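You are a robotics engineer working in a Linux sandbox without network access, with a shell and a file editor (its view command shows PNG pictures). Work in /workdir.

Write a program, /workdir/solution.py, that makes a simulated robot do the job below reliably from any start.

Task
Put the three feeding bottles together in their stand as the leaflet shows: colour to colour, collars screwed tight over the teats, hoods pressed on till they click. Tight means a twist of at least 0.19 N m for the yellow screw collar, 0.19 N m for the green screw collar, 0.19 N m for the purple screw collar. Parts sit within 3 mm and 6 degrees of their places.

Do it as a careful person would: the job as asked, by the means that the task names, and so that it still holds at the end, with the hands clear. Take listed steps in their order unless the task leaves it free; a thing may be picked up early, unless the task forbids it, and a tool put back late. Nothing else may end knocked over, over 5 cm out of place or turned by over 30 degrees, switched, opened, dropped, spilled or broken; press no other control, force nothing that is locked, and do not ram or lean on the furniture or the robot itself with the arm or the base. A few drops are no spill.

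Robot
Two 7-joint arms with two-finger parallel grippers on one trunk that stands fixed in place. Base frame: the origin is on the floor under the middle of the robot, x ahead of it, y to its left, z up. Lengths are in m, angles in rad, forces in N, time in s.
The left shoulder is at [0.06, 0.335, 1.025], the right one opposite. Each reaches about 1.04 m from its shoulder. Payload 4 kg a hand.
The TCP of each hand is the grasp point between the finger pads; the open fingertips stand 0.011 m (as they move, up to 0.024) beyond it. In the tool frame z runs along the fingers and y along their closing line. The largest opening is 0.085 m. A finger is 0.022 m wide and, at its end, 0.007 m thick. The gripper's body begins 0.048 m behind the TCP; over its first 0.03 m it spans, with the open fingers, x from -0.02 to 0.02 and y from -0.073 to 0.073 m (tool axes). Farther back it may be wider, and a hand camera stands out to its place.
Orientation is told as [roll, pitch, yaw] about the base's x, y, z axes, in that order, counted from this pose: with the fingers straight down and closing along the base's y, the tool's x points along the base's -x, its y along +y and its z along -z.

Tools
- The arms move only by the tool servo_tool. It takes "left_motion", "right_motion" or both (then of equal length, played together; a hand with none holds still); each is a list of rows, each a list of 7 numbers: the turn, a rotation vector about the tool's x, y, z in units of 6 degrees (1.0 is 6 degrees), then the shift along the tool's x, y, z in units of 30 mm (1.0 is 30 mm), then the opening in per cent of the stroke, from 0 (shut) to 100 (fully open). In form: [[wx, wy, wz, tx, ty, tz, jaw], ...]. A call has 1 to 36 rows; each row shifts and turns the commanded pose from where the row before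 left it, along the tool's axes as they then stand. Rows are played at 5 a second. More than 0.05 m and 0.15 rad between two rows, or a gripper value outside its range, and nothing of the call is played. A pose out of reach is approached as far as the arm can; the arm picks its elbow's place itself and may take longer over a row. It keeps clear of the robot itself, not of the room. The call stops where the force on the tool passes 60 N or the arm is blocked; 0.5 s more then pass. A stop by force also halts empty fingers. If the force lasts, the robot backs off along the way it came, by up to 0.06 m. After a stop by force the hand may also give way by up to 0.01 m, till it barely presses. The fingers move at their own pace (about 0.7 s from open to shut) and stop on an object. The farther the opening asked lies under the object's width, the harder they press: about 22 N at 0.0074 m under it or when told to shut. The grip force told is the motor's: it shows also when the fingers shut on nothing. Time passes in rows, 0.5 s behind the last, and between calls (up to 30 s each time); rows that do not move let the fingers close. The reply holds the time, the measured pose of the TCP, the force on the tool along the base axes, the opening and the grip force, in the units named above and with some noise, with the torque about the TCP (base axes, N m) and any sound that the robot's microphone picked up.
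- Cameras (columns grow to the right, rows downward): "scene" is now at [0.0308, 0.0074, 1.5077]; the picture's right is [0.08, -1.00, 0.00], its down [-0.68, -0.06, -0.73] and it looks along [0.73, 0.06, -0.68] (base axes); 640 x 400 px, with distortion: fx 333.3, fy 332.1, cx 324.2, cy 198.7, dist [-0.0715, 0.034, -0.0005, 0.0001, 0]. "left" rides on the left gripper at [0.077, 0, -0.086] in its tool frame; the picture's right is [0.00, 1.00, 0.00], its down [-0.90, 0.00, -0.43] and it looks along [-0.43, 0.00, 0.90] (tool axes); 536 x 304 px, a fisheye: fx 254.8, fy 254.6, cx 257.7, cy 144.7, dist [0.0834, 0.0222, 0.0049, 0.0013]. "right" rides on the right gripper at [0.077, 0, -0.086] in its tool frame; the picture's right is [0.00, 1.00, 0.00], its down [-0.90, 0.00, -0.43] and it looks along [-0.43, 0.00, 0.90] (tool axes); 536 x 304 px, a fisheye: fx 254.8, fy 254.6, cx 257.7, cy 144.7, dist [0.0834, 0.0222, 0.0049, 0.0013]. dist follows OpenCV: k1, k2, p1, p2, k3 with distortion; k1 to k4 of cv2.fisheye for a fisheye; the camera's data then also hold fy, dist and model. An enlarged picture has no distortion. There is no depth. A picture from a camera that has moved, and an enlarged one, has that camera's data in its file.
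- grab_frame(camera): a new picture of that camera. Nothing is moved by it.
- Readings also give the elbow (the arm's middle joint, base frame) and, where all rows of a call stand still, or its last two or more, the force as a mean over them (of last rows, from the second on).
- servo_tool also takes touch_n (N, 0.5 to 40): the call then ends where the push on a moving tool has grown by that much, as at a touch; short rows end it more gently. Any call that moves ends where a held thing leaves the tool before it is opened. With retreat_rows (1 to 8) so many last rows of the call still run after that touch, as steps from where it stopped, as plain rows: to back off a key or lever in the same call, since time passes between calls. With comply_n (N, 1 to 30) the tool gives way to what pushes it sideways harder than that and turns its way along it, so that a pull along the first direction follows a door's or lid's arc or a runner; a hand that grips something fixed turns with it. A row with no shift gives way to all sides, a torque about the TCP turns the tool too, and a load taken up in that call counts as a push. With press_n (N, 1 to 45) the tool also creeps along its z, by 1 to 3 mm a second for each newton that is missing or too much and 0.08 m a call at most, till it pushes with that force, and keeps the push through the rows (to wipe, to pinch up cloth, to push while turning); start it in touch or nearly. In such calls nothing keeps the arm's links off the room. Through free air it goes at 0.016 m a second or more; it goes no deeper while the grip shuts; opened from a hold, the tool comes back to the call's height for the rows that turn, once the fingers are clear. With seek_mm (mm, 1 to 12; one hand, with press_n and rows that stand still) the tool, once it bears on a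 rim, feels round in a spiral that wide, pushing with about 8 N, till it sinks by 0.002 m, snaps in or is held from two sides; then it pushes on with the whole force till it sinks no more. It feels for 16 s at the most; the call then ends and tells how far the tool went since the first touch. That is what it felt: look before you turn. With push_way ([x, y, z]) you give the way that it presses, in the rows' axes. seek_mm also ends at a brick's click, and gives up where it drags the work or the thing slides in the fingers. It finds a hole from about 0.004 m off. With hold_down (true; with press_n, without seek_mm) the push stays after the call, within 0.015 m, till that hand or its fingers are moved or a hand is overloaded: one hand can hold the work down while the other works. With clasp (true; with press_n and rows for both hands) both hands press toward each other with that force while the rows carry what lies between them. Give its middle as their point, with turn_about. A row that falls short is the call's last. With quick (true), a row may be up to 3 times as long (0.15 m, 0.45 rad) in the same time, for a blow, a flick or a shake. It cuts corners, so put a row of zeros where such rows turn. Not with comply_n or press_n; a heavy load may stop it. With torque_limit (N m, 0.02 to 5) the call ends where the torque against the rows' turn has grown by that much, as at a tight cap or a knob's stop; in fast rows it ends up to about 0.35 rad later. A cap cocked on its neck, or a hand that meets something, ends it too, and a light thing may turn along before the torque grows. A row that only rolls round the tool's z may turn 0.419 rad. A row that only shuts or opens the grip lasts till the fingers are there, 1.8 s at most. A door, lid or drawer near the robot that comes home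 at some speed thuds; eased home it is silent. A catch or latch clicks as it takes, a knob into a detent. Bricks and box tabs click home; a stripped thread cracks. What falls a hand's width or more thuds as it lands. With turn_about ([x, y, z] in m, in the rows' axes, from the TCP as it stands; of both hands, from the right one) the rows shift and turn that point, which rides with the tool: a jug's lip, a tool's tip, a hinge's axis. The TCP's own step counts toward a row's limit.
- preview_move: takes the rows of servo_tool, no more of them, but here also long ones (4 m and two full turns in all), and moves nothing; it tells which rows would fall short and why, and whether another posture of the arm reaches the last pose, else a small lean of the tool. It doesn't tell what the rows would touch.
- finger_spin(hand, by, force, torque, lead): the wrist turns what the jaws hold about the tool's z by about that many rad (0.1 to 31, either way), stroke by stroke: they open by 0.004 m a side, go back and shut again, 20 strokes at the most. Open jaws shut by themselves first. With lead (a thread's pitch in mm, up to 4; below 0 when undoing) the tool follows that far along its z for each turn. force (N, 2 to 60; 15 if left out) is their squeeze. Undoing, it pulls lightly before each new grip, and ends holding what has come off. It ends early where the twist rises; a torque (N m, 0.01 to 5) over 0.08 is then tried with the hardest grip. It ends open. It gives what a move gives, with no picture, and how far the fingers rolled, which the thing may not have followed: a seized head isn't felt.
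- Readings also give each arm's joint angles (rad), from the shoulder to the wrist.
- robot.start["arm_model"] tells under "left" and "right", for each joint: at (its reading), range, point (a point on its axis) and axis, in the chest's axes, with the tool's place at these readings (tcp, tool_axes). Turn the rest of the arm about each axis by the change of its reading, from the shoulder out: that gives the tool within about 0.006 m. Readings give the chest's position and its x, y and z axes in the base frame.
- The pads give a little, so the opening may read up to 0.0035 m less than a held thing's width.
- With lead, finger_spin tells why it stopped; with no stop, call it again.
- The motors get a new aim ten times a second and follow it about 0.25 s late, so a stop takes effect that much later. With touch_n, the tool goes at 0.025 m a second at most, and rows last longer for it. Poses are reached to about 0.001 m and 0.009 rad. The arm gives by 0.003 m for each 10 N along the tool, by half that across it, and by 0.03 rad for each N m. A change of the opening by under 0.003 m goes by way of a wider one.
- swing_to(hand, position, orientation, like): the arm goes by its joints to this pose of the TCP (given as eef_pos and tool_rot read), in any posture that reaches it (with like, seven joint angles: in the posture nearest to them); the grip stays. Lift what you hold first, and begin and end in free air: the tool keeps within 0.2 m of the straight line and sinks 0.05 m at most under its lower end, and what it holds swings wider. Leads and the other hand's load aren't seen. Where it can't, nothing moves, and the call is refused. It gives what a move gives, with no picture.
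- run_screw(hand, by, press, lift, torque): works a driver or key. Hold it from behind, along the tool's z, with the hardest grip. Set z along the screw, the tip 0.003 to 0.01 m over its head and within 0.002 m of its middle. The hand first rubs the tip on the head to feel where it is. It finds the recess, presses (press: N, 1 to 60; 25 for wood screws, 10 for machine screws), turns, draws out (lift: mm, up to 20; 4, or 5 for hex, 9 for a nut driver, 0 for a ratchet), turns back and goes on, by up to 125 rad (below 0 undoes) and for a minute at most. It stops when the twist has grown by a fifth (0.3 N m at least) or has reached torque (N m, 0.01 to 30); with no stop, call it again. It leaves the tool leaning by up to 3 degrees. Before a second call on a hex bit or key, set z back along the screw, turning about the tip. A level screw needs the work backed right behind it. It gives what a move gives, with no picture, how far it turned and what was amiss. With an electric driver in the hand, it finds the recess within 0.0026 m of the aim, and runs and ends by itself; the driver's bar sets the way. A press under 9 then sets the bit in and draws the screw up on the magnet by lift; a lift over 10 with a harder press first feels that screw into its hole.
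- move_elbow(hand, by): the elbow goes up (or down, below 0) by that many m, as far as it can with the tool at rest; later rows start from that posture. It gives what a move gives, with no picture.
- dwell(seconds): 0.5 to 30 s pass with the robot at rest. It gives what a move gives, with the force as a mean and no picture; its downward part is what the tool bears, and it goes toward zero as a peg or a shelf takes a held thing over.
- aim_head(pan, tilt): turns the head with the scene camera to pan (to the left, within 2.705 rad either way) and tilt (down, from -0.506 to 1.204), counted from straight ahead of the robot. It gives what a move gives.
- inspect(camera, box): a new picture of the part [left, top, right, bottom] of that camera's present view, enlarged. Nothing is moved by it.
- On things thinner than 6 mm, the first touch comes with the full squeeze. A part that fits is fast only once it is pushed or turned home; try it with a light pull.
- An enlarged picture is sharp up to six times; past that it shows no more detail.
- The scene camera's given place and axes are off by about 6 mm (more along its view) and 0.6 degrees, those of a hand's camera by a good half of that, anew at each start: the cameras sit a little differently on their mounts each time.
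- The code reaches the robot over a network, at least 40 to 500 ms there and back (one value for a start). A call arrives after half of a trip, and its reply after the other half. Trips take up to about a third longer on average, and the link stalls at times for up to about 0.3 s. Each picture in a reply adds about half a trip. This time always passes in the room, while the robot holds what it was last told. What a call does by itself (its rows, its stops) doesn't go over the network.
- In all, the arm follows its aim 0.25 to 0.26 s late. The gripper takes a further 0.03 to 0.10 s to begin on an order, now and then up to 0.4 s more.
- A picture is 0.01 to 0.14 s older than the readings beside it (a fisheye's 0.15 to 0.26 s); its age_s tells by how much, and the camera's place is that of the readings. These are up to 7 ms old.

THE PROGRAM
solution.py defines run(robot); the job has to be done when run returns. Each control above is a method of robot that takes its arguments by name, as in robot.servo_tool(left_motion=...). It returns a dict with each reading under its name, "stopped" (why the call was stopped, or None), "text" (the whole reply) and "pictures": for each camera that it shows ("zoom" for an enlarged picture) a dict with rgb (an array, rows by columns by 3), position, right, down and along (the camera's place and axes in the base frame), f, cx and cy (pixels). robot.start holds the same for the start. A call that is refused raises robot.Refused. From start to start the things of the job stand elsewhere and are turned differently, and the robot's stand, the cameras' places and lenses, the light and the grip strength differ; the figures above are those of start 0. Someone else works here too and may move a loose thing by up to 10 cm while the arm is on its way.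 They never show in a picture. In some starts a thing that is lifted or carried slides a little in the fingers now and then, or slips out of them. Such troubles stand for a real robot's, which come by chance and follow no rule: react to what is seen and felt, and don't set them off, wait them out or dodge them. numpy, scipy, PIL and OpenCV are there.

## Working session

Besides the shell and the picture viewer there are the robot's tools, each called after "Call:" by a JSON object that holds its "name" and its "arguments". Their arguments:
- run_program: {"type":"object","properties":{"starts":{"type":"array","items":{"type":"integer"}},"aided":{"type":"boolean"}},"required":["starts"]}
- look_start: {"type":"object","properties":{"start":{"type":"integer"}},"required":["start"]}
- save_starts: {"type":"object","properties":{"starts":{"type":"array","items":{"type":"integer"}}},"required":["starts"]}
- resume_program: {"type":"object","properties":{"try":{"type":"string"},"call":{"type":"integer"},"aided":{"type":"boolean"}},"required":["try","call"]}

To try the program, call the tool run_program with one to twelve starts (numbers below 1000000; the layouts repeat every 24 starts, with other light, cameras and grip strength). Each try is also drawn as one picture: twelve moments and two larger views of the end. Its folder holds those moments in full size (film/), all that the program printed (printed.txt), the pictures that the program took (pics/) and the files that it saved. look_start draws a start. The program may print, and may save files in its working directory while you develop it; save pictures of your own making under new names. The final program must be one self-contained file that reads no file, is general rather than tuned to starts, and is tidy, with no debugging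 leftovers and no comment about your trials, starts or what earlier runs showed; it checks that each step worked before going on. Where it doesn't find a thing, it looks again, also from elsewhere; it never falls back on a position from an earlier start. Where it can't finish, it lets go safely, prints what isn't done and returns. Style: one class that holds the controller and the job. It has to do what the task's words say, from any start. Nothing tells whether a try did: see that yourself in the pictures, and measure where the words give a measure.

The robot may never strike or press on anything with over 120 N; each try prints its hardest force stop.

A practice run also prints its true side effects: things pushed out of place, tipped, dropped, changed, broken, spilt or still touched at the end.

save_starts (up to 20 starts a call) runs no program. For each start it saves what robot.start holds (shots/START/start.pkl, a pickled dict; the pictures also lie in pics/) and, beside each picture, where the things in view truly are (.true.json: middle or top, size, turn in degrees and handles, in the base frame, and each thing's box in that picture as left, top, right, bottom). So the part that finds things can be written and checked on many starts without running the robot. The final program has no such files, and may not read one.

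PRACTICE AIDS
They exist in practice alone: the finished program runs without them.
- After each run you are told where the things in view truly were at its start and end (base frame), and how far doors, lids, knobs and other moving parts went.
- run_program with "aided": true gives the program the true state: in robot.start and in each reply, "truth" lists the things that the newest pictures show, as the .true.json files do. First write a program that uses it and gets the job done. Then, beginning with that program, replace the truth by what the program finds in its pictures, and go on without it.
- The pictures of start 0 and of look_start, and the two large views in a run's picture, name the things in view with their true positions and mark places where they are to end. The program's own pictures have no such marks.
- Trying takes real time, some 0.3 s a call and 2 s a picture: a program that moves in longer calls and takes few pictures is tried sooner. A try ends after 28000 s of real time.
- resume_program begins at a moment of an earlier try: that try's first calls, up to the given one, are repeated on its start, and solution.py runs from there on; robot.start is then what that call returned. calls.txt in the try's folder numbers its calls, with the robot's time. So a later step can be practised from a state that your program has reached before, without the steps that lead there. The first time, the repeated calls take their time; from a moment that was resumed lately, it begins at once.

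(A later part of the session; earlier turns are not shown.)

```bash
cd /workdir; sed -n 318,390p src/a_head.py; sed -n 1,235p src/c_move.py
```

```text
def tint(rgb, colour):
    """How much the pixels look like this colour; the teats, which have none, are a pale yellow."""
    strength, off = chroma(rgb, colour)
    like = strength - 1.5 * np.abs(off)
    return np.nan_to_num(like if colour else np.minimum(like, 0.75 - 1.5 * like)).astype(np.float32)


def look_up(image, pixels, outside=0.0):
    """The image's values at these pixels (column, row)."""
    flat = pixels.reshape(-1, pixels.shape[-2], 2).astype(np.float32)
    values = cv2.remap(image, flat, None, cv2.INTER_LINEAR, borderValue=(outside,) * 3)
    return values.reshape(*pixels.shape[:-1], *image.shape[2:])


def peaks(points, merit, least):
    """The best few of these grid points at which the merit has a peak."""
    merit = cv2.GaussianBlur(merit, (0, 0), 1.2)
    top = (merit == cv2.dilate(merit, np.ones((19, 19)))) & (merit > least)
    return list(points[top][np.argsort(-merit[top])][:8])


def edge_field(rgb):
    """The picture's sharp edges, all about equally strong, as the cosine and sine of twice their normal's angle."""
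    mix = np.array([[1 / 3, 1 / 3, 1 / 3], [1, -1, 0], [0.6, 0.6, -1.2]], np.float32)
    down, right = np.gradient(cv2.GaussianBlur(np.sqrt(rgb + 0.02) @ mix.T, (0, 0), 1.0), axis=(0, 1))
    slope = np.sqrt(np.sum(right ** 2 + down ** 2, -1)) + 1e-6
    ridge = np.maximum(slope - cv2.GaussianBlur(slope, (0, 0), 2.5), 0)
    weight = ridge / (cv2.dilate(ridge, np.ones((5, 5))) + 0.003) / slope ** 2
    return np.stack([np.sum(right ** 2 - down ** 2, -1), 2 * dot(right, down)], -1) * weight[..., None]


def outline(kind, foot, axis, eye):
    """Points on the edges that an eye sees of a round thing, and the directions of these edges."""
    corners, shows = np.array(SECTIONS[kind])[:, :2] / 1000, np.array(SECTIONS[kind])[:, 2]
    eye_up = (eye - foot) @ axis
    toward = unit(eye - foot - eye_up * axis + 1e-9 * level(0.3))
    eye_out = (eye - foot) @ toward
    sides = np.roll(corners, -1, 0) - corners
    normals = unit(sides[:, ::-1] * [1, -1])
    edges = []
    for k, (radius, height) in enumerate(corners):
        angles = np.linspace(0, 2 * np.pi, int(radius / 0.0003), endpoint=False)
        before, after = normals[[k - 1, k]] @ [eye_out * np.cos(angles) - radius, eye_up - height + 0 * angles] > 0
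        convex = normals[k - 1] @ sides[k] < 0
        angles = angles[[(before != after) & convex, before | after, angles >= 0][int(shows[k])]]
        edges += [(radius * out + height * UP, np.cross(UP, out), shows[k] == CLEAR) for out in level(angles)]
        grazing = normals[k] @ [radius, height - eye_up] / max(normals[k, 0] * eye_out, 1e-9)
        if abs(grazing) < 1 and normals[k, 0] > 0:
            count = int(np.linalg.norm(sides[k]) / 0.002) + 1
            for out, part in product(level(np.arccos(grazing) * np.array([1, -1])), (np.arange(count) + 0.5) / count):
                side = sides[k, 0] * out + sides[k, 1] * UP
                edges.append((radius * out + height * UP + part * side, unit(side), False))
    points, directions, clear = map(np.array, zip(*edges))
    solid = cv2.fillPoly(np.zeros((480, 160), np.uint8), [np.round(corners * 4000).astype(np.int32)], 1)
    rays = points[:, None] + unit([eye_out, 0, eye_up] - points)[:, None] * np.arange(0.001, 0.1, 0.001)[:, None]
    inside = map_coordinates(cv2.erode(solid, np.ones((5, 5))), [rays[..., 2] * 4000, apart(rays, 0) * 4000], order=0)
    seen = clear | ~inside.any(1)
    frame = np.array([toward, np.cross(axis, toward), axis])
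    return foot + points[seen] @ frame, directions[seen] @ frame


def freedom(shifts, turns=()):
    """The ways in which a thing may be out of place, each by its likely size: rows of shift and rotation vector."""
    return np.array([[*shift, 0, 0, 0] for shift in shifts] + [[0, 0, 0, *turn] for turn in turns])


def stand_rings(x, y, z, heading):
    return np.array([x, y, z]) + np.outer([-1, 0, 1], RING_SPACING * level(heading))


class BottleJob:
    """The controller of both arms, and the job."""

    def __init__(self, robot):
        self.robot = robot
        self.state = robot.start
        self.jaw = {hand: STROKE for hand in HANDS}
        self.mount = {hand: np.zeros(6) for hand in HANDS}
        self.midway = {hand: [0.0] for hand in HANDS}
        self.white = {hand: np.full(3, 200.0) for hand in HANDS}
        self.parked = set()
        self.stuck = set()
        self.table = COUNTER_GUESS
        self.rings = {}
        self.calibrated = False
        self.parts = []
        self.clutter = KDTree(np.empty((0, 3)))
        self.vacated = []
        self.last_seen = None
        self.searches = 0
        self.fitted = {}
        self.tight = set()
        self.held = None
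        self.clicked = False
        self.troubles = 0

    @staticmethod
    def require(condition, trouble):
        if not condition:
            raise RuntimeError(trouble)

    # ------------------------------------------------------------------ motion

    def command(self, control, **arguments):
        """Gives a motion command, hears a hood click on or spring off, and notices if the held part is lost."""
        self.state = control(**arguments)
        for sound in re.findall(r"\b(?:snap|pop)\b", self.state["text"]):
            self.clicked = sound == "snap"
        held = self.held
        if held and ("left the tool" in (self.state["stopped"] or "")
                     or self.state[held.hand + "_opening"] < PARTS[held.part.kind].width / 4):
            held.part.foot, self.held = self.held_part().foot, None
            self.forget(held.part)
            raise RuntimeError(f"the {named(held.part)} slipped out of the fingers")

    def frame(self, hand):
        turn = Rotation.from_euler("xyz", self.state[hand + "_tool_rot"]).as_matrix()
        return np.array(self.state[hand + "_eef_pos"]), turn @ TOOL_AT_ZERO

    def pose(self, hand):
        tcp, tool = self.frame(hand)
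        heading = np.arctan2(tool[0, 1], -tool[1, 1])
        if abs(heading) > 2.4 and heading * SIDE[hand] * self.state[hand + "_joint angles"][6] > 0:
            heading -= 2 * np.pi * np.sign(heading)
        return np.array([*tcp, heading, np.arctan2(tool[2, 0], -tool[2, 2])])

    def centred(self, hand, poses):
        """The poses with the point that the camera has seen midway between the fingers in the TCP's place."""
        poses = np.array(poses)
        poses[..., :3] -= axes(poses[..., 3], poses[..., 4])[..., 1] * np.median(self.midway[hand])
        return poses

    def rows(self, hand, poses, rest):
        """The servo rows that lead from the measured pose through these poses and then stand still."""
        tcp, tool = self.frame(hand)
        rows = []
        for pose in poses:
            turned = axes(*pose[3:])
            turn = Rotation.from_matrix(tool.T @ turned).as_rotvec()
            rows.append([*turn / (6 * DEG), *tool.T @ (pose[:3] - tcp) / 0.03])
            tcp, tool = pose[:3], turned
        return [[*map(float, row), 100 * self.jaw[hand] / STROKE] for row in rows + [[0] * 6] * rest]

    def play(self, hand, poses, rest=0, **options):
        """Takes the hand through closely spaced poses; tells whether it got there unhindered."""
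        self.parked.discard(hand)
        size = 36 - rest
        for i in range(0, max(len(poses), 1), size):
            rows = self.rows(hand, poses[i:i + size], rest if i + size >= len(poses) else 0)
            self.command(self.robot.servo_tool, **{hand + "_motion": rows}, **options)
            if self.state["stopped"] or "out of reach" in self.state["text"]:
                return False
        return True

    def move(self, hand, *goals, step=0.044, rest=0, **options):
        """Takes the hand in straight lines from goal to goal, gently if it carries something."""
        step, turn = (min(step, 0.012), 0.07) if self.held and self.held.hand == hand else (step, 0.13)
        return self.play(hand, in_steps([self.pose(hand), *goals], step, turn), rest, **options)

    def go(self, hand, *goals, **options):
        """A move through free air, which has to arrive."""
        self.move(hand, *goals, **options)
        self.require(not self.state["stopped"], f"the {hand} hand was stopped on its way")
        miss = self.pose(hand) - goals[-1]
        if np.linalg.norm(miss[:3]) > 0.012 or np.abs(miss[3:]).max() > 0.05:
            self.stuck.add(hand)
            raise RuntimeError(f"the {hand} hand did not get where it was sent")

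    def set_jaw(self, hand, opening):
        self.jaw[hand] = opening
        self.play(hand, [], rest=1)
        return self.state[hand + "_opening"]

    def swing(self, hand, pose, flipped=False):
        """Brings the arm by its joints into the elbow-up posture for this pose."""
        turn = Rotation.from_matrix(axes(*pose[3:]) @ TOOL_AT_ZERO).as_euler("xyz")
        self.parked.discard(hand)
        try:
            self.command(self.robot.swing_to, hand=hand, position=pose[:3].tolist(), orientation=turn.tolist(),
                         like=posture(hand, pose, flipped)[0].tolist())
        except self.robot.Refused:
            self.go(hand, pose)

    def hub(self, hand):
        return np.array([0.48, SIDE[hand] * 0.33, self.table + PARK_HEIGHT - 0.02, 0, 5 * DEG])

    def level_hub(self, hand):
        return np.array([0.62, SIDE[hand] * 0.25, self.table + PARK_HEIGHT - 0.03, -SIDE[hand] * 12 * DEG, 76 * DEG])

    def climb(self, hand, pose):
        """Poses straight above the given one, up to the height for travelling."""
        top = self.table + TRAVEL_HEIGHT
        return [raised(hand, pose, z) for z in (pose[2] + 0.05, pose[2] + 0.10) if z < top - 0.02] + (
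            [raised(hand, pose, top)] if pose[2] < top - 0.005 else [])

    def way(self, hand, goal):
        """The poses that lead up from where the hand is, across over the top of everything and down to the goal."""
        up = [self.hub(hand)] if hand in self.parked else self.climb(hand, self.pose(hand))
        down = self.climb(hand, goal)[::-1] + [goal]
        return up + route(hand, up[-1] if up else self.pose(hand), down[0]) + down[1:]

    def park(self, hand):
        if hand in self.parked:
            return
        aside = np.array([0.34, SIDE[hand] * 0.63, self.table + PARK_HEIGHT, SIDE[hand] * 30 * DEG, 0])
        self.straighten(hand)
        self.go(hand, *self.way(hand, self.hub(hand)), aside)
        self.parked.add(hand)

    def straighten(self, hand):
        """Brings the arm back to its usual posture if it has got stuck or has wound itself up."""
        joints = self.state[hand + "_joint angles"]
        if hand in self.stuck or abs(joints[2]) > 1.2 or abs(joints[4]) > 2.4 or joints[5] < 0:
            self.move(hand, *self.way(hand, self.hub(hand)))
            self.require(not self.state["stopped"], f"the {hand} hand was stopped on its way")
            self.stuck.discard(hand)
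            self.swing(hand, self.hub(hand))

    def travel(self, hand, goal, **options):
        """Takes the hand to the goal with the other hand out of the way."""
        self.park(OTHER[hand])
        self.straighten(hand)
        self.go(hand, *self.way(hand, goal), **options)

    def home_in(self, hand, goal, point, drops):
        """Comes down on the goal in steps, each correcting where the given tool-frame point stands.

        The arm wanders a little with every move, so small sideways misses are averaged rather than chased.
        """
        aim = goal[:3] + axes(*goal[3:]) @ point
        for count, drop in enumerate(drops):
            tcp, tool = self.frame(hand)
            miss = aim + drop * UP - (tcp + tool @ point)
            if np.linalg.norm(miss[:2]) < 0.0015:
                miss[:2] /= count + 2
            if np.linalg.norm(miss) > 0.0005 and not self.shift(hand, miss, rest=1, touch_n=4):
                return False
        return True

    def shift(self, hand, by, step=0.01, rest=0, **options):
        """Moves the hand in a straight line, without turning it; tells whether it got there unhindered."""
        count = int(np.linalg.norm(by) / step) + 1
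        jaw = 100 * self.jaw[hand] / STROKE
        row = [0, 0, 0, *map(float, self.frame(hand)[1].T @ by / count / 0.03), jaw]
        self.command(self.robot.servo_tool, **{hand + "_motion": [row] * count + [[0] * 6 + [jaw]] * rest}, **options)
        return not self.state["stopped"] and "out of reach" not in self.state["text"]

    # ---------------------------------------------------------------- planning

    def obstacles(self, but=()):
        """The stand and the parts as upright cylinders: x, y, radius, top."""
        ends = self.rings[COLOURS[0]], self.rings[COLOURS[-1]]
        found = [[*centre[:2], 0.045, centre[2]] for centre in np.linspace(*ends, 7)]
        for part in self.parts:
            if not any(part is other for other in but):
                found += cylinders(part)
        return np.array(found)

    def clearance(self, points, obstacles):
        """The least distance from each set of points to the obstacles."""
        least = np.full(points.shape[:-2], 1.0)
        low, high = points.reshape(-1, 3).min(0), points.reshape(-1, 3).max(0)
        for x, y, radius, top in obstacles:
            if (low[:2] - 0.08 < [x, y]).all() and (high[:2] + 0.08 > [x, y]).all():
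                out = np.hypot(points[..., 0] - x, points[..., 1] - y) - radius
                over = points[..., 2] - top
                gap = np.hypot(np.maximum(out, 0), np.maximum(over, 0)) + np.minimum(np.maximum(out, over), 0)
                least = np.minimum(least, gap.min(-1))
        return least

    def overhang(self, points):
        """A cost for coming near the clutter, or reaching out beyond the job's things, where more of it may stand."""
        places = [part.foot[:2] for part in self.parts] + [place[:2] for place in self.vacated]
        places += [(ring + 0.07 * way)[:2] for ring in self.rings.values() for way in level(np.arange(8) * np.pi / 4)]
        hull = ConvexHull(places + [(0, -0.9), (0, 0.9), (0.38, -0.7), (0.38, 0.7)]).equations
        beyond = (points[..., :2] @ hull[:, :2].T + hull[:, 2]).max(-1)
        allowed = np.interp(points[..., 2] - self.table, [0.16, 0.18, 0.28, 0.30], [0.025, 0.05, 0.05, 0.13])
        gap = self.clutter.query(points, distance_upper_bound=0.055)[0].min(-1)
        return excess(beyond - allowed, 0, 0.02).max(-1) + excess(-gap, -0.055, 0.006)

    def crowding(self, poses, opening, but=()):
        """A cost for how near the hand comes to things in these poses; infinite where it would touch them."""
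        points = placed(hand_points(opening), poses)
        gap = self.clearance(points, self.obstacles(but))
        return np.where(gap > 0.002, excess(-gap, -0.016, 0.005) + self.overhang(points), np.inf)

    def parts_at(self, place):
        return [part for part in self.parts if apart(part.foot, place) < 0.02]

    def stack(self, colour):
        return [part for (_, place), part in self.fitted.items() if place == colour]

    def effort(self, hand, poses, opening, straight, but):
        """A cost for coming down to each pose and going up again, the lowest stretch without leaning further."""
        heights = poses[..., 2] + 0.05, poses[..., 2] + 0.10, self.table + TRAVEL_HEIGHT
        above = [raised(hand, poses, z) for z in heights]
        cost = np.max([strain(hand, way) for way in (poses, lifted(poses, straight), *above)], 0)
        cost += ((above[-1][..., 4] - poses[..., 4]) / (15 * DEG)) ** 2
        able = np.isfinite(cost)
        if able.any():
            cost[able] += np.max([self.crowding(way[able], opening, but) for way in (poses, *above[:2])], 0)
        return cost
```

```bash
cd /workdir; cat src/d_see.py
```

```text
    # ---------------------------------------------------------------- pictures

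    def picture(self, hand, centre=None, radius=0.0):
        """A picture from the hand's camera: the whole view, or enlarged round a ball in the room."""
        tcp, tool = self.frame(hand)
        if centre is None:
            lens = self.robot.grab_frame(camera=hand)["pictures"][hand]
        else:
            whole = self.robot.start["pictures"][hand]
            seen = ((centre - tcp) @ tool - CAMERA) @ CAMERA_AXES
            half = max(whole["f"] * np.arcsin(min(radius / np.linalg.norm(seen), 0.6)), 30)
            size, margin = np.array(whole["rgb"].shape[1::-1]), np.array([half, min(half, 100)])
            spot = np.clip(fisheye(seen, whole), margin, size - margin)
            box = [*np.maximum(spot - half, 0), *np.minimum(spot + half, size)]
            lens = self.robot.inspect(camera=hand, box=[int(edge) for edge in box])["pictures"]["zoom"]
        turn = Rotation.from_matrix(np.array([lens["right"], lens["down"], lens["along"]]).T)
        return SimpleNamespace(hand=hand, lens=lens, whole=centre is None, turn=turn, tcp=tcp, tool=tool, edges=None,
                               opening=self.state[hand + "_opening"], rgb=np.float32(lens["rgb"] / self.white[hand]))

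    def eye(self, view):
        return view.lens["position"] + view.turn.apply(self.mount[view.hand][:3])

    def eye_axes(self, view):
        return (view.turn * Rotation.from_rotvec(self.mount[view.hand][3:])).as_matrix()

    def project(self, view, points):
        lens, seen = view.lens, (points - self.eye(view)) @ self.eye_axes(view)
        if view.whole:
            return fisheye(seen, lens)
        return seen[..., :2] / np.maximum(seen[..., 2:], 1e-6) * lens["f"] + [lens["cx"], lens["cy"]]

    def behind_fingers(self, view, points):
        start, end = (points - view.tcp) @ view.tool, (self.eye(view) - view.tcp) @ view.tool
        rays = start[:, None] + (end - start)[:, None] * np.arange(0, 0.9, 0.02)[:, None]
        return np.any([((rays > low - 0.0005) & (rays < high + 0.0005)).all(-1).any(-1)
                       for low, high in hand_boxes(view.opening)[:9]], 0)

    def match(self, view, thing, free, rounds=MATCH_ROUNDS):
        """Moves a round thing, in the ways that are free, until its edges lie on the picture's.

        Returns the moved thing, with a score between 0 and 1 for how well they do.
        """
        if view.edges is None:
            view.edges = edge_field(view.rgb)
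        eye, pivot, random = self.eye(view), middle(thing), np.random.default_rng(0)
        scale = view.lens["f"] / np.linalg.norm(pivot - eye)
        in_ring = thing.kind == "bottle" and any(apart(thing.foot, ring) < 0.015 for ring in self.rings.values())
        floor = self.table + RING_HEIGHT if in_ring else 0.0

        def motion(guesses):
            turn = Rotation.from_rotvec(guesses @ free[:, 3:]).as_matrix()
            return pivot + guesses @ free[:, :3] - turn @ pivot, turn

        def pixels(guesses):
            shift, turn = motion(guesses)
            return self.project(view, shift[:, None] + points @ np.swapaxes(turn, 1, 2))

        def scores(guesses):
            return dot(look_up(field, pixels(guesses)), doubled).mean(1)

        def merits(guesses):
            fit = scores(guesses)
            return fit / max(fit.max(), 1e-3) - 0.004 * dot(guesses, guesses)

        guesses = np.zeros((1, len(free)))
        for blur, keep, brood in rounds:
            shift, turn = motion(guesses[0])
            points, directions = outline(thing.kind, shift + turn @ thing.foot, turn @ thing.axis, eye)
            seen = np.flatnonzero((points[:, 2] > floor) & ~self.behind_fingers(view, points))[::1 + (blur > 0.0005)]
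            if len(seen) < 15:
                return altered(thing, score=0.0)
            along = unit(self.project(view, points + 1e-4 * directions) - self.project(view, points))[seen]
            doubled = np.column_stack([along[:, 1] ** 2 - along[:, 0] ** 2, -2 * along[:, 0] * along[:, 1]])
            points, field = (points[seen] - shift) @ turn, cv2.GaussianBlur(view.edges, (0, 0), blur * scale)
            # A step's size is such that it moves the edges by about their blur.
            moves = dot(pixels(guesses[0] + 0.1 * np.eye(len(free))) - pixels(guesses[:1]), along[:, ::-1] * [1, -1])
            stiffness = moves @ moves.T / len(points) / (0.1 * scale * blur) ** 2 + np.eye(len(free))
            step = np.linalg.cholesky(np.linalg.inv(stiffness))
            if len(guesses) < keep:
                scattered = random.normal(0, 1.3, (120 * keep, len(free)))
                for guess in scattered[np.argsort(-merits(scattered))[:400]]:
                    if len(guesses) < keep and dot((guesses - guess) @ stiffness, guesses - guess).min() > 1.5:
                        guesses = np.vstack([guesses, guess])
            for size in (0.7, 0.4):
                young = guesses[:, None] + random.normal(0, size, (len(guesses), brood, len(free))) @ step.T
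                young[:, 0] = guesses
                merit = merits(young.reshape(-1, len(free))).reshape(len(guesses), brood)
                guesses = young[np.arange(len(young)), merit.argmax(1)][np.argsort(-merit.max(1))[:keep]]
        shift, turn = motion(guesses[0])
        return altered(thing, foot=shift + turn @ thing.foot, axis=turn @ thing.axis, score=scores(guesses[:1])[0])

    def has_colour(self, view, part):
        """Whether the picture shows the part's own colour where the part is taken to be."""
        radius, height = PARTS[part.kind].patch
        sight = self.eye(view) - part.foot
        toward = unit(sight - (sight @ part.axis) * part.axis)
        arc = np.outer(np.cos(np.linspace(-1, 1, 21)), toward) + np.outer(np.sin(np.linspace(-1, 1, 21)),
                                                                          np.cross(part.axis, toward))
        rgb = look_up(view.rgb, self.project(view, part.foot + height * part.axis + radius * arc))
        strength, off = np.median(chroma(rgb, part.colour), 1)
        self.note(f"colour {part.kind} {part.colour} strength {strength:.2f} off {off / max(strength, .01):.2f}")
        if part.colour is None:
            return 0.12 < strength < 0.6 and abs(off) < 0.3 * strength
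        return (strength > (0.18 if part.kind == "bottle" else 0.25)
                and abs(off) < (0.16 if part.colour == "yellow" else 0.35) * strength)

    def map_of(self, view, height, spacing):
        """A grid of points at that height over the counter, and their colours in the picture."""
        x, y = np.meshgrid(np.arange(0.30, 1.0, spacing), np.arange(-0.66, 0.90, spacing), indexing="ij")
        points = np.stack([x, y, self.table + height + 0 * x], -1)
        return points, look_up(view.rgb, self.project(view, points), np.nan)

    def balance(self, hand):
        """Takes the counter's colour as this camera's white."""
        rgb = self.map_of(self.picture(hand), 0.0, 0.01)[1][14:54].reshape(-1, 3)
        rgb = rgb[np.isfinite(rgb[:, 0])]
        self.white[hand] = self.white[hand] * np.median(rgb[rgb.sum(1) > np.median(rgb.sum(1))], 0)

    # ------------------------------------------------------------------- stand

    def spot_stand(self, view):
        """Looks in a whole view for a row of three rings in the three colours; tells whether it is there."""
        spacing = 0.0025
        points, rgb = self.map_of(view, RING_HEIGHT, spacing)
        radii = np.hypot(*np.mgrid[-20:21, -20:21]) * spacing
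        bands = [(radii >= inner) & (radii <= outer) for inner, outer in ((0.030, 0.037), (0, 0.024), (0.042, 0.048))]
        kernel = sum(sign * band / band.sum() for sign, band in zip((1, -1, -1), bands))
        maps = [cv2.dilate(cv2.filter2D(np.clip(tint(rgb, colour), 0, 0.25), -1, kernel), np.ones((3, 3)))
                for colour in COLOURS]
        cells, headings = np.argwhere(maps[1] >= 0.5 * maps[1].max())[:2000], np.arange(0, 360, 2) * DEG
        ahead = level(headings)[:, :2] * RING_SPACING / spacing
        rings = np.array([look_up(ring, (cells[:, None] + side * ahead)[..., ::-1]) for ring, side in zip(maps, (-1, 0, 1))])
        merit = rings.min(0) + 0.1 * rings.sum(0)
        if not merit.size or merit.max() < 0.08:
            return False
        i, k = np.unravel_index(merit.argmax(), merit.shape)
        self.rings = dict(zip(COLOURS, stand_rings(*points[tuple(cells[i])], headings[k])))
        return True

    def match_ring(self, view, colour, within):
        ring = SimpleNamespace(kind="ring", foot=self.rings[colour], axis=UP)
        return self.match(view, ring, freedom(np.diag([within, within, 0.003])))

    def calibration_poses(self, hand):
        """Poses from which the camera sees the stand from several sides and in several parts of its view."""
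        stand, poses = self.rings[COLOURS[1]], []
        turn, lean = np.array(list(product(np.arange(-20, 21, 10), np.arange(-16, 21, 4)))).T
        for bear, tip, back, aside in ((-70, 28, 12, 0.04), (-20, 42, 12, -0.06), (10, 12, 22, 0.06), (70, 28, 12, -0.04)):
            heading = bearing(hand, stand) + (bear + turn) * DEG
            tool = axes(heading, (tip + lean) * DEG)
            sight = tool @ [-np.sin(back * DEG), 0, np.cos(back * DEG)]
            tcp = stand + aside * tool[..., 1] - tool @ CAMERA
            tcp += sight * ((self.table + TRAVEL_HEIGHT - tcp[:, 2]) / sight[:, 2])[:, None]
            options = np.column_stack([tcp, heading, (tip + lean) * DEG])
            cost = strain(hand, options) + (turn / 15) ** 2 + (lean / 8) ** 2
            cost += self.overhang(placed(hand_points(STROKE)[::3], options))
            if cost.min() < 40:
                poses.append(options[cost.argmin()])
        return poses

    def sight_rings(self, hand):
        """Pictures of the stand from several sides, each with the pixels of the rings' centres."""
        sightings = []
        for pose in self.calibration_poses(hand):
            self.travel(hand, pose, rest=4)
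            view = self.picture(hand, self.rings[COLOURS[1]], 0.14)
            rings = [self.match_ring(view, colour, 0.005) for colour in COLOURS]
            sightings += [(view, k, self.project(view, ring.foot)) for k, ring in enumerate(rings) if ring.score > GOOD_MATCH]
            self.note(f"rings {[round(float(ring.score), 2) for ring in rings]}")
        return sightings

    def calibrate(self, hand, sightings, doubt):
        """Finds how the camera sits on the hand and where the stand is; returns the counter's height."""
        row = self.rings[COLOURS[-1]] - self.rings[COLOURS[0]]
        start = np.r_[np.zeros(6), self.rings[COLOURS[1]][:2], self.table + RING_HEIGHT, np.arctan2(row[1], row[0])]
        doubts = np.r_[[0.003] * 3, [0.008] * 3, 1, 1, doubt, 1]

        def misses(guess):
            self.mount[hand], rings = guess[:6], stand_rings(*guess[6:])
            return np.concatenate([(self.project(view, rings[k]) - pixel) / 0.15 for view, k, pixel in sightings]
                                  + [(guess - start) / doubts])

        best = least_squares(misses, start, loss="soft_l1", x_scale=1e-3).x
        self.note(f"calibrated {hand} {best * 1e3} median miss {np.median(np.abs(misses(best))):.2f}")
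        self.require(np.median(np.abs(misses(best))) < 5, f"the {hand} camera's pictures of the stand do not agree")
        self.rings = dict(zip(COLOURS, stand_rings(*best[6:])))
        return best[8] - RING_HEIGHT

    def find_stand(self, hand):
        """Looks for the stand from one place after another; what is fitted has gone along with it."""
        for pose in self.survey_poses(hand) + self.survey_poses(hand, again=True):
            self.travel(hand, pose, rest=2)
            if not self.fitted:
                self.balance(hand)
            if self.spot_stand(self.picture(hand)):
                for (_, colour), part in self.fitted.items():
                    part.foot[:2] = self.rings[colour][:2]
                return
        raise RuntimeError("the stand is nowhere to be seen")

    # ------------------------------------------------------------------- parts

    def missing(self):
        """The kinds and colours of the parts whose place is not known."""
        wanted = [(kind, None if kind == "teat" else colour) for kind in KINDS for colour in COLOURS]
        for part in self.parts:
            wanted.remove((part.kind, part.colour))
        return wanted

    def candidates(self, view, kind, colour):
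        """Spots at which the whole view has a patch of colour like such a part's, standing or else dropped."""
        (radius, height), girth, spacing = PARTS[kind].patch, PARTS[kind].bulk[0][0], 0.003
        points, rgb = self.map_of(view, height + TRAY_FLOOR / 2, spacing)
        like = np.clip(tint(rgb, colour) / {"bottle": 0.1, "teat": 0.2}.get(kind, 0.3), 0, 1)
        toward = np.float32(unit((self.eye(view) - points)[..., 1::-1]))
        cells = np.float32(np.moveaxis(np.indices(like.shape)[::-1], 0, -1))

        def around(radius, arc):
            turns = [np.float32([[np.cos(a), np.sin(a)], [-np.sin(a), np.cos(a)]]) for a in np.linspace(-arc, arc, 9)]
            return np.mean([look_up(like, cells + toward @ turn * (radius / spacing)) for turn in turns], 0)

        near = apart(points, self.eye(view)) < 0.3
        if kind == "bottle":
            # The band of a standing bottle shows on its near side only.
            spots = peaks(points, near * (around(radius, 1.0) - around(girth + 0.01, 1.0) - around(radius / 2, 2.8)), 0.2)
        else:
            spots = peaks(points, near * (around(radius, 2.8) - around(girth + 0.01, 2.8)), 0.42)
        if self.calibrated:
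            out = np.hypot(*np.mgrid[-15:16, -15:16]) * spacing - girth
            inside, outside = out < 0.001, (out > 0.005) & (out < 0.014)
            blobs = near * cv2.filter2D(like, -1, inside / inside.sum() - outside / outside.sum())
            spots += [spot for spot in peaks(points, blobs, 0.13 if kind == "bottle" else 0.3)
                      if all(apart(spot, other) > 0.006 for other in spots)]
        return spots

    def is_explained(self, view, spot, finds):
        """Whether the line of sight to the spot goes through a ring, a part that is known or one of the finds."""
        known = [(part.foot + PARTS[part.kind].patch[1] * part.axis, PARTS[part.kind].bulk[0][0] + 0.004)
                 for part in self.parts + finds] + [(ring, 0.042) for ring in self.rings.values()]
        sight = unit(spot - self.eye(view))
        return any(np.linalg.norm(np.cross(centre - spot, sight)) < radius for centre, radius in known)

    def recognise(self, hand, kind, colour, spot, floor, hints=()):
        """Looks closely at a spot; returns the part of this colour that rests there on the floor, if any, in a list.

        Once the job has begun, a part may have been dropped, so every attitude is tried.
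        """
        view = self.picture(hand, spot, 0.6 * tallness(kind) + 0.04)
        rivals = ("collar", "hood") if kind in ("collar", "hood") else (kind,)
        sight = unit(spot - self.eye(view))

        def guess(kind, axis):
            foot = spot - PARTS[kind].patch[1] * axis
            foot += sight * (floor + underside(kind, axis) - foot[2]) / sight[2]
            return SimpleNamespace(kind=kind, colour=colour, foot=foot, axis=axis, level=False, blocked=[], caught=False)

        def tumble(part, shift, turn, rounds):
            free = freedom([*shift * square_to(sight), 0.008 * sight], turn * square_to(part.axis))
            return self.match(view, part, free, rounds)

        found = [self.match(view, guess(rival, UP), freedom(np.diag([0.006, 0.006, 0.002]))) for rival in rivals]
        if self.calibrated:
            rough = [tumble(guess(rival, axis), 0.006, 10 * DEG, ROUGH_ROUNDS)
                     for rival in rivals for axis in attitudes(rival)]
            rough.sort(key=lambda part: -part.score)
            found += [tumble(part, 0.002, 5 * DEG, MATCH_ROUNDS[1:]) for part in rough[:4]]
            found += [tumble(part, 0.004, 5 * DEG, MATCH_ROUNDS) for part in hints]
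        part = max(found, key=lambda part: part.score)
        self.note(f"recognise {kind} {colour} {spot} -> {part.kind} {part.foot} tilt {tilt(part) / DEG:.0f} score {part.score:.2f}")
        least = FAIR_MATCH if part.kind == "bottle" and has_fallen(part) else GOOD_MATCH
        if part.score < least or not self.has_colour(view, part):
            return []
        part.foot[2] = max(part.foot[2], self.table + underside(part.kind, part.axis))
        return [part]

    def scan(self, hand):
        """Looks for the missing parts in the hand's view."""
        view, finds = self.picture(hand), []
        for kind, colour in dict.fromkeys(self.missing()):
            for spot in self.candidates(view, kind, colour):
                if not self.is_explained(view, spot, finds):
                    finds += self.recognise(hand, kind, colour, spot, self.table + TRAY_FLOOR / 2)
        self.confirm(hand, finds)

    def scan_stand(self, hand):
        """Looks for the missing parts in the stand's places, into which one may have dropped."""
        finds = []
        for place, (kind, colour) in product(COLOURS, dict.fromkeys(self.missing())):
            top = self.stack(place)[-1] if self.stack(place) else None
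            floor = self.table + HOLE_FLOOR + (PARTS[KINDS[min(KINDS.index(top.kind) + 1, 3)]].seat if top else 0)
            finds += self.recognise(hand, kind, colour, at_height(self.rings[place], floor + PARTS[kind].patch[1]), floor)
        self.confirm(hand, finds)

    def confirm(self, hand, finds):
        """Notes the finds, best first; once the job has begun, only those that show from another side as well."""
        tcp, tool = self.frame(hand)
        for find in sorted(finds, key=lambda part: -part.score):
            if not self.calibrated:
                self.enter(find)
            elif self.missing() and not self.is_known(find):
                self.look_over(hand, middle(find), (18, 34), 0, unlike=tcp + tool @ CAMERA)
                spot, floor = find.foot + PARTS[find.kind].patch[1] * find.axis, find.foot[2] - underside(find.kind, find.axis)
                for part in self.recognise(hand, find.kind, find.colour, spot, floor, [find]):
                    if np.linalg.norm(middle(part) - middle(find)) < 0.018:
                        self.enter(part)

    def is_known(self, part):
        return any(other.kind == part.kind and np.linalg.norm(middle(part) - middle(other)) < 0.02 for other in self.parts)

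    def enter(self, part):
        """Notes a part that was found; if that makes one too many, a loose one like it has been moved there."""
        if self.is_known(part):
            return
        if (part.kind, part.colour) not in self.missing():
            alike = [other for other in self.loose([part.kind]) if other.colour == part.colour]
            if not alike or not self.calibrated:
                return
            self.forget(min(alike, key=lambda other: apart(other.foot, part.foot)))
        self.note(f"FOUND {named(part)} score {part.score:.2f}", part)
        self.parts.append(part)

    def forget(self, part):
        self.parts = [other for other in self.parts if other is not part]
        self.fitted = {place: other for place, other in self.fitted.items() if other is not part}
        self.last_seen, self.searches = part.foot.copy(), 0

    def survey_poses(self, hand, again=False):
        """Poses from which the camera sees this hand's side of the counter, or sees it in another way."""
        views = {"left": [(0.53, 0.04, 0, 34), (0.50, 0.22, 0, 14), (0.59, 0.40, 0, 30), (0.45, 0.56, 10, 20)],
                 "right": [(0.52, 0.02, 0, 34), (0.50, -0.17, 0, 16), (0.59, -0.36, 0, 30)]}[hand]
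        if again:
            views = [(x, SIDE[hand] * y, SIDE[hand] * heading, lean) for x, y, heading, lean in (
                (0.62, 0.14, -20, 36), (0.40, 0.08, -25, 25), (0.64, 0.30, 0, 40), (0.42, 0.36, 0, 22), (0.55, 0.50, 10, 36))]
        return [np.array([x, y, self.table + PARK_HEIGHT, heading * DEG, lean * DEG]) for x, y, heading, lean in views]

    def sweep(self, hand, poses):
        for pose in poses:
            if self.missing():
                self.travel(hand, pose, rest=2)
                self.scan(hand)

    def sight_clutter(self, hand):
        """Points on the other things at this hand's end of the counter, found by how they shift between pictures."""
        pose, views = np.array([0.56, SIDE[hand] * 0.45, self.table + PARK_HEIGHT, SIDE[hand] * 45 * DEG, 55 * DEG]), []
        for shift in ([0, 0, 0.03], [0, 0, 0], [-0.02, SIDE[hand] * 0.02, 0]):
            self.travel(hand, pose + [*shift, 0, 0], rest=3)
            views.append(self.picture(hand))
        greys = [cv2.cvtColor(view.lens["rgb"], cv2.COLOR_RGB2GRAY) for view in views]
        corners = cv2.goodFeaturesToTrack(greys[1], 1000, 0.02, 5)
        rays = fisheye_rays(corners[:, 0], views[1].lens) @ self.eye_axes(views[1]).T
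        points = self.eye(views[1]) + rays[:, None] / np.linspace(7, 0.7, 400)[:, None]
        tracks = {k: cv2.calcOpticalFlowPyrLK(greys[1], greys[k], corners, None, winSize=(15, 15))[0] for k in (0, 2)}
        miss = np.max([apart(self.project(views[k], points), track) for k, track in tracks.items()], 0)
        points = points[np.arange(len(points)), miss.argmin(1)][miss.min(1) < 1]
        return points[(points[:, 2] > self.table + 0.05) & (self.clearance(points[:, None], self.obstacles()) > 0.025)]

    def survey(self):
        """Finds the stand, sets both cameras right by it, and finds the counter's height, the parts and the clutter."""
        sightings, heights = {}, []
        for hand in HANDS[::-1]:
            self.find_stand(hand)
            sightings[hand] = self.sight_rings(hand)
            self.require(len(sightings[hand]) >= 6, f"the {hand} camera does not see the stand well enough")
            heights.append(self.calibrate(hand, sightings[hand], 0.02))
            self.table = np.mean(heights)
            for each in sightings:
                self.calibrate(each, sightings[each], 1e-5)
            self.sweep(hand, self.survey_poses(hand))
        for hand in HANDS:
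            self.sweep(hand, self.survey_poses(hand, again=True))
        points = np.concatenate([self.sight_clutter(hand) for hand in HANDS])
        # A thing may reach higher than what shows of it.
        self.clutter = KDTree(np.concatenate([points, points + 0.03 * UP]))
        self.calibrated = True

    def look_over(self, hand, point, slants, turn, unlike=None):
        like = np.array([0, 0, 0, bearing(hand, point) + turn, 20 * DEG])
        self.travel(hand, self.plan_view(hand, point, PARK_HEIGHT - 0.04, slants, (15, 30), like, unlike), rest=3)

    def search(self):
        """Looks for the missing parts: first where one was last seen, then in the stand and all over the counter."""
        self.jaw = {hand: STROKE for hand in HANDS}
        last = self.rings[COLOURS[1]] if self.last_seen is None else at_height(self.last_seen, self.table)
        hand = min(HANDS, key=lambda hand: (hand in self.parked) * 0.2 - SIDE[hand] * last[1])
        for slants, turn in (((18, 30), 0), ((0, 15), 1), ((18, 34), -1)):
            if self.missing():
                self.look_over(hand, last, slants, turn)
                self.scan(hand)
        if self.missing():
            self.look_over(hand, self.rings[COLOURS[1]], (18, 30), self.searches % 3 - 1)
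            self.scan_stand(hand)
        for again, hand in product((False, True), HANDS):
            self.sweep(hand, self.survey_poses(hand, again))
        self.last_seen, self.searches = None, self.searches + 1

    def locate(self, hand, part):
        """Measures where exactly a part is that should be about where it was; tells whether it is there."""
        view = self.picture(hand, middle(part), tallness(part.kind) / 2 + 0.035)
        turns = 5 * DEG * square_to(part.axis) if tilt(part) > 0.01 else ()
        found = self.match(view, part, freedom(np.diag([0.004, 0.004, 0.0003 if part.level else 0.002]), turns))
        if not part.level and not has_fallen(found):
            found = self.settle(view, found)
        self.note(f"LOCATE {named(part)} moved {(found.foot - part.foot) * 1e3} tilt {tilt(found) / DEG:.1f} level {found.level} score {found.score:.2f}", found)
        if found.score < np.interp(apart(found.foot, part.foot), [0.001, 0.006], [POOR_MATCH, GOOD_MATCH]):
            return False
        part.foot = at_height(found.foot, part.foot[2]) if part.level else found.foot
        part.axis, part.level = found.axis, found.level
        return True

    def settle(self, view, part):
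        """The part standing on the counter or on a tray's floor, whichever fits the picture, or else as it is."""
        trials = [self.match(view, altered(part, foot=at_height(part.foot, self.table + floor), axis=UP, level=True),
                             freedom(np.diag([0.002, 0.002, 0])[:2]), MATCH_ROUNDS[2:]) for floor in (0, TRAY_FLOOR)]
        best = max(trials, key=lambda trial: trial.score)
        self.note(f"settle z {part.foot[2] - self.table:.4f} scores {part.score:.2f} {trials[0].score:.2f} {trials[1].score:.2f}")
        return best if best.score > 0.85 * part.score else part

    def is_seated(self, hand, part, seat):
        """Whether the picture shows the part upright on its seat; notes where it is in any case."""
        view = self.picture(hand, middle(part), tallness(part.kind) / 2 + 0.035)
        upright = altered(part, foot=at_height(part.foot, seat[2]), axis=UP)
        seated = self.match(view, upright, freedom(np.diag([0.003, 0.003, 0.0004])))
        askew = self.match(view, upright, freedom(np.diag([0.003, 0.003, 0.003]), 5 * DEG * np.eye(3)[:2]))
        wrong = askew.score > 1.2 * seated.score and (askew.foot[2] > seat[2] + 0.0018 or tilt(askew) > 4 * DEG)
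        found = askew if wrong else seated
        self.note(f"SEATED {named(part)} {not wrong} off {(seated.foot - seat) * 1e3} score {seated.score:.2f}; askew {(askew.foot - seat) * 1e3} tilt {tilt(askew) / DEG:.1f} score {askew.score:.2f}", found)
        if found.score > POOR_MATCH:
            part.foot, part.axis, part.level = found.foot if wrong else at_height(found.foot, seat[2]), found.axis, not wrong
        return not wrong and found.score > FAIR_MATCH and apart(found.foot, seat) < 0.005

    def locate_ring(self, hand, colour):
        ring = self.match_ring(self.picture(hand, self.rings[colour], 0.07), colour, 0.004)
        self.note(f"RING {colour} {ring.foot} moved {(ring.foot - self.rings[colour]) * 1e3} score {ring.score:.2f}")
        if ring.score > FAIR_MATCH:
            self.rings[colour] = at_height(ring.foot, self.table + RING_HEIGHT)
        return ring.score > FAIR_MATCH

    def held_part(self):
        """The held part where it is now."""
        tcp, tool = self.frame(self.held.hand)
        return altered(self.held.part, foot=tcp + tool @ self.held.foot, axis=tool @ self.held.axis)

    def check_grip(self, standing=False):
        """Measures how the held part sits in the fingers: while it still stands, or else if it has slid in them."""
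        held, part = self.held, self.held_part()
        view = self.picture(held.hand, middle(part), tallness(part.kind) / 2 + 0.03)
        ahead, across, along = view.tool.T
        sight = UP if standing else unit(middle(part) - self.eye(view))
        aside = np.array([across, np.cross(across, sight)])
        still = self.match(view, part, freedom(0.0015 * aside if standing else [*0.0005 * aside, 0.0008 * sight]))
        slid = self.match(view, part, freedom([0.004 * ahead, 0.0006 * across, 0.004 * along],
                                              [5 * DEG * across, 3 * DEG * np.cross(across, part.axis)]))
        found = slid if slid.score > 1.15 * still.score else still
        moved = found.score > FAIR_MATCH and (standing or found is slid or np.linalg.norm(aside @ (still.foot - part.foot)) > 0.0007)
        self.note(f"GRIP {part.kind} {'FIRST ' if standing else 'SLID ' * int(moved)}still {(still.foot - part.foot) @ view.tool * 1e3} {still.score:.2f} slid {(slid.foot - part.foot) @ view.tool * 1e3} turned {np.cross(part.axis, slid.axis) @ view.tool / DEG} {slid.score:.2f}", found if moved else part)
        if moved:
            held.foot, held.axis = (found.foot - view.tcp) @ view.tool, found.axis @ view.tool
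        if moved and standing:
            self.midway[held.hand].append(held.foot[1])
```

```bash
cd /workdir; sed -n 1,250p src/e_job.py
```

```text
    # ---------------------------------------------------------------- handling

    def observe(self, hand, target, like, slants=(0, 26)):
        """Takes the hand to where its camera has a good view of the target."""
        self.travel(hand, self.plan_view(hand, target, TRAVEL_HEIGHT, slants, (8, 32), like), rest=3)

    def lower(self, hand, pose, rest=0):
        """Comes down on the pose from above, stopping at any touch; tells whether it got there."""
        here = self.pose(hand)
        way = [step for step in self.climb(hand, pose)[::-1] if step[2] < here[2] + 0.005]
        if np.abs(here - (way + [pose])[0]).max() > 0.01 and here[2] > self.table + TRAVEL_HEIGHT - 0.01:
            self.go(hand, way.pop(0) if way else pose)
        return self.move(hand, *way, pose, step=0.02, rest=rest, touch_n=4)

    def withdraw(self, hand, straight=0.03):
        """Takes the hand up from among the things, at first without turning it."""
        if self.pose(hand)[2] < self.table + TRAVEL_HEIGHT - straight:
            self.shift(hand, straight * UP)
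        if self.climb(hand, self.pose(hand)):
            self.go(hand, *self.climb(hand, self.pose(hand)), step=0.025)

    def expect(self, hand, part):
        """Makes sure that a loose part is still where it was; if it is not, its place is unknown from now on."""
        if not self.locate(hand, part):
            self.forget(part)
            raise RuntimeError(f"the {named(part)} is no longer where it was")

    def grip(self, hand, part, like, planner):
        """Grips a loose part, by the plan that the planner makes once its place is measured; returns that plan."""
        shape = PARTS[part.kind]
        self.jaw[hand], part.level = shape.opening, False
        self.observe(hand, middle(part), like, (22, 34) if part.kind == "bottle" and not has_fallen(part) else (0, 26))
        self.expect(hand, part)
        plan, seen = planner(), middle(part)
        self.require(np.isfinite(plan.cost), f"the {hand} hand cannot get at the {named(part)}")
        self.note(f"PICK {named(part)} {hand} cost {plan.cost:.1f} pick {plan.pick} put {plan.put}")
        over = 0.05 if has_fallen(part) else tallness(part.kind) - shape.pads[0] + 0.012
        arrived = self.lower(hand, lifted(plan.pick, over), rest=2)
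        self.expect(hand, part)
        self.require(apart(middle(part), seen) < 0.006, f"the {named(part)} has moved")
        pose = self.centred(hand, plan.pick + np.r_[middle(part) - seen, 0, 0])
        arrived = arrived and self.home_in(hand, pose, np.zeros(3), (0.011, 0))
        if not arrived or self.state[hand + "_contact_force"][2] > 2.5:
            lowest = placed(hand_points(shape.opening), self.pose(hand))[:, 2].min()
            part.blocked.append((pose[3], 12 if lowest < self.table + TRAY_RIM + 0.003 else 150))
            raise RuntimeError(f"a finger came down on something beside the {named(part)}")
        narrowest, widest = ((shape.width / 3, 2 * shape.bulk[0][0] + 0.005) if has_fallen(part)
                             else (shape.width - 0.005, shape.width + 0.003))
        self.require(narrowest < self.set_jaw(hand, 0) < widest, f"the fingers missed the {named(part)}")
        tcp, tool = self.frame(hand)
        self.held = SimpleNamespace(hand=hand, part=part, taken=pose, foot=(part.foot - tcp) @ tool,
                                    axis=part.axis @ tool)
        if not has_fallen(part):
            self.held.foot[1] = np.median(self.midway[hand])
            self.check_grip(standing=True)
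        return plan

    def pick(self, hand, part, like, planner):
        """Grips a loose part and lifts it, unless something comes up with it; returns the plan."""
        plan = self.grip(hand, part, like, planner)
        self.shift(hand, 0.012 * UP)
        self.leave_if_caught(0.012)
        if part.level and not self.on_stand(part):
            self.vacated.append(part.foot.copy())
        self.withdraw(hand, 0.01)
        return plan

    def leave_if_caught(self, risen):
        """Weighs the held part; if it is too heavy to be alone, lowers it by as much as it has risen and lets go."""
        hand, part, surplus = self.held.hand, self.held.part, []
        # Single readings are too noisy for so small a load, so they are summed until the sum is plain.
        while -2.5 < sum(surplus) < 3.5 and len(surplus) < 40:
            self.command(self.robot.dwell, seconds=0.5)
            surplus.append(-self.state[hand + "_contact_force"][2] - HEAVIEST)
        part.caught = sum(surplus) >= 3.5
        self.note(f"WEIGH {part.kind} {len(surplus)} mean {np.mean(surplus) + HEAVIEST:.2f}")
        if part.caught:
            self.shift(hand, -risen * UP, step=0.003, touch_n=6)
            self.let_go()
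            raise RuntimeError(f"the {named(part)} is caught on what it stands on")

    def holding_pose(self, goal, heading):
        """The pose in which the held part stands upright with its foot at the goal."""
        lean = np.arctan2(self.held.axis[0], -self.held.axis[2])
        return np.array([*goal - axes(heading, lean) @ self.held.foot, heading, lean])

    def insert(self, goal, heading):
        """Lowers the held part onto its seat, trying round about if it catches; tells whether it is on."""
        hand, kind = self.held.hand, self.held.part.kind
        entry, self.clicked = PARTS[kind].entry, False
        for offset in [0, 0, 0, *0.0013 * level(np.array([0, 3, 1, 4, 2, 5]) * np.pi / 3)]:
            self.check_grip()
            self.require(abs(self.held.axis[1]) < np.sin(4.5 * DEG), f"the {kind} has slid askew in the fingers")
            pose = self.holding_pose(goal + offset, heading)
            if abs(self.pose(hand)[4] - pose[4]) > 1.5 * DEG:
                self.go(hand, lifted(pose, entry + 0.014))
            if self.home_in(hand, pose, self.held.foot, (entry + 0.008, entry + 0.003)):
                touched = not self.shift(hand, -(entry + 0.008) * UP, step=0.0015, touch_n=3)
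                self.note(f"INSERT {kind} gap {(self.held_part().foot - goal) * 1e3} force {self.state[hand + '_contact_force']}")
                self.require(touched or self.clicked, f"there is nothing where the {kind} belongs")
                if self.ease_on(goal) if kind == "hood" else self.is_down(goal):
                    return True
            self.shift(hand, (goal[2] + entry + 0.016 - self.held_part().foot[2]) * UP, rest=2)
        return False

    def is_down(self, goal):
        """Whether the held part is at its seat's height, and not just pushed up in the fingers."""
        if self.held_part().foot[2] > goal[2] + 0.002:
            return False
        self.check_grip()
        return self.held_part().foot[2] < goal[2] + 0.0025

    def ease_on(self, goal):
        """Pushes the held hood lightly over the collar's edge; tells whether it is down to where it clicks."""
        for _ in range(4):
            if self.clicked or self.held_part().foot[2] < goal[2] + 0.0035:
                return True
            self.shift(self.held.hand, -0.002 * UP, rest=1)
        return self.clicked or self.held_part().foot[2] < goal[2] + 0.0035

    def press_home(self, hand, hood, like):
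        """Presses on top of a hood with the shut fingers."""
        over = hood.foot + (tallness("hood") + 0.01) * UP - axes(*like[3:]) @ FINGERS_EDGE
        self.set_jaw(hand, 0)
        self.travel(hand, self.centred(hand, np.r_[over, like[3:]]))
        self.shift(hand, -0.025 * UP, step=0.0015, touch_n=15)
        self.withdraw(hand)
        self.set_jaw(hand, PARTS["hood"].opening)

    def is_fitted(self, hand, part, seat, like):
        """Whether a part that was let go shows on its seat; a hood is pressed till it clicks, and goes by that."""
        for turn in (0, 1):
            self.observe(hand, middle(part), like + [0, 0, 0, turn, 0], (22, 34) if part.kind == "bottle" else (12, 30))
            seated = self.is_seated(hand, part, seat)
            if part.kind == "hood" and not self.clicked:
                self.press_home(hand, part, like)
            if self.clicked if part.kind == "hood" else seated:
                return True
        return False

    def let_go(self):
        hand, part = self.held.hand, self.held.part
        part.foot, part.axis, part.blocked, self.held = self.held_part().foot, UP, [], None
        self.set_jaw(hand, PARTS[part.kind].opening)
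        self.withdraw(hand)

    def on_stand(self, part):
        return min(apart(middle(part), ring) for ring in self.rings.values()) < 0.05

    def free_places(self, part):
        """The places that parts were taken from and that have room for this one."""
        others = self.obstacles([part])
        return [place for place in self.vacated if self.clearance(place[None] + 0.005 * UP, others) > 0.03]

    def set_down(self, place, heading, lean):
        """Lowers the held part over a place until it touches and lets go; a tipped one has to be found anew."""
        hand, part, tool = self.held.hand, self.held.part, axes(heading, lean)
        turned = altered(part, foot=tool @ self.held.foot, axis=tool @ self.held.axis)
        bottom = at_height(middle(turned), turned.foot[2] - underside(part.kind, turned.axis))
        pose, tipped = np.r_[place + 0.012 * UP - bottom, heading, lean], has_fallen(part) or has_fallen(turned)
        self.travel(hand, raised(hand, pose, self.table + TRAVEL_HEIGHT))
        body = hand_points(STROKE)
        room = placed(body[body[:, 2] < -0.05], pose)[:, 2].min() - self.table - TRAY_RIM
        if self.lower(hand, lifted(pose, max(-room, 0))) and room > 0.002:
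            self.shift(hand, -min(room, 0.024) * UP, step=0.0015, touch_n=3)
        self.let_go()
        if tipped:
            self.forget(part)
            self.go(hand, raised(hand, self.pose(hand) * [1, 1, 1, 1, 0], self.pose(hand)[2]))

    def put_down(self):
        """Puts the held part on the free place that is easiest to get at, or else back where it came from."""
        hand, part = self.held.hand, self.held.part
        self.check_grip()
        lean = np.clip(self.holding_pose(part.foot, 0.0)[4], LEANS[0] - 8 * DEG, LEANS[-1] + 8 * DEG)
        nearest = np.abs(LEANS - lean).argmin()
        options = [(500, at_height(part.foot, self.table), *self.held.taken[3:])]
        for place in self.free_places(part):
            poses, costs = self.grasps(hand, part.kind, place, 0.02, [part])
            options.append((costs[nearest] + apart(place, self.pose(hand)[:3]), place, poses[nearest, 3], lean))
        self.set_down(*min(options, key=lambda option: option[0])[1:])

    def seat(self, kind, colour):
        """Where the foot of that part belongs."""
        centre = self.stack(colour)[-1].foot if self.stack(colour) else self.rings[colour]
        return np.array([*centre[:2], self.table + HOLE_FLOOR + PARTS[kind].seat])

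    def locate_seat(self, hand, colour, like):
        """Measures the ring of that colour, or the topmost part in it; looks again from elsewhere if need be."""
        for turn in (0, 1, -1, 0):
            top = self.stack(colour)[-1] if self.stack(colour) else None
            self.observe(hand, middle(top) if top else self.rings[colour], like + [0, 0, 0, turn, 0],
                         (22, 34) if top and top.kind == "bottle" else (0, 26))
            if self.locate(hand, top) if top else self.locate_ring(hand, colour):
                return
            if turn == -1:
                self.find_stand(hand)
        if top and top.kind != "hood" and colour not in self.tight:
            self.forget(top)
        raise RuntimeError(f"the {colour} place in the stand does not look as it should")

    def fit(self, part, colour, plan):
        """Takes a loose part to its place in the stand."""
        hand, kind = plan.hand, part.kind
        self.jaw[hand] = PARTS[kind].opening
        self.locate_seat(hand, colour, plan.put)
        goal = self.seat(kind, colour)
        put = self.pick(hand, part, plan.pick, lambda: self.plan_carry(part, goal, self.stack(colour), [hand])).put
        self.travel(hand, raised(hand, put, self.table + TRAVEL_HEIGHT), rest=2)
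        self.check_grip()
        over = self.holding_pose(goal + (PARTS[kind].entry + 0.02) * UP, put[3])
        self.require(self.lower(hand, over, rest=2) and self.insert(goal, put[3]),
                     f"the {named(part)} does not go onto its place")
        self.let_go()
        if not self.is_fitted(hand, part, goal, put):
            self.forget(part)
            raise RuntimeError(f"the {named(part)} does not sit right")
        self.fitted[kind, colour], part.level = part, True

    def set_aside(self, part):
        """Moves a standing part to a place left free by another one; tells whether there was a way to."""
        plans = [self.plan_carry(part, place, []) for place in self.free_places(part) if apart(place, part.foot) > 0.03]
        plan = min(plans, key=lambda plan: plan.cost, default=SimpleNamespace(cost=np.inf))
        if np.isfinite(plan.cost):
            self.pick(plan.hand, part, plan.pick, lambda: self.plan_carry(part, plan.goal, [], [plan.hand]))
            self.vacated = [place for place in self.vacated if apart(place, part.foot) > 0.02]
            self.put_down()
        return np.isfinite(plan.cost)

    def stand_up(self, part):
        """Turns a fallen part upright, or as far that way as one grip allows; tells whether there was a way to."""
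        first = self.plan_righting(part)
        if np.isfinite(first.cost):
            hand = first.hand
            plan = self.pick(hand, part, first.pick, lambda: self.plan_righting(part, [hand]))
            self.note(f"RIGHTING {named(part)} tilt {tilt(part) / DEG:.0f} lean {plan.pick[4] / DEG:.0f} > {plan.put[4] / DEG:.0f} cost {plan.cost:.0f} askew {np.arcsin(self.held.axis[1]) / DEG:.0f}")
            self.set_down(plan.goal, *plan.put[3:])
        return np.isfinite(first.cost)

    def work_loose(self, part):
        """Eases a part off the tray that it is caught on, while the other hand holds the tray down."""
        first = self.plan_easing(part)
        part.caught = np.isfinite(first.cost)
        self.require(part.caught, f"there is no place to hold the tray down beside the {named(part)}")
        hand, holder = first.hand, OTHER[first.hand]
        press = self.grip(hand, part, first.pick, lambda: self.plan_easing(part, [hand])).press
        self.note(f"EASING {hand} cost {first.cost:.1f} press {press}")
        start, self.jaw[holder] = self.pose(hand)[2], 0
        try:
```

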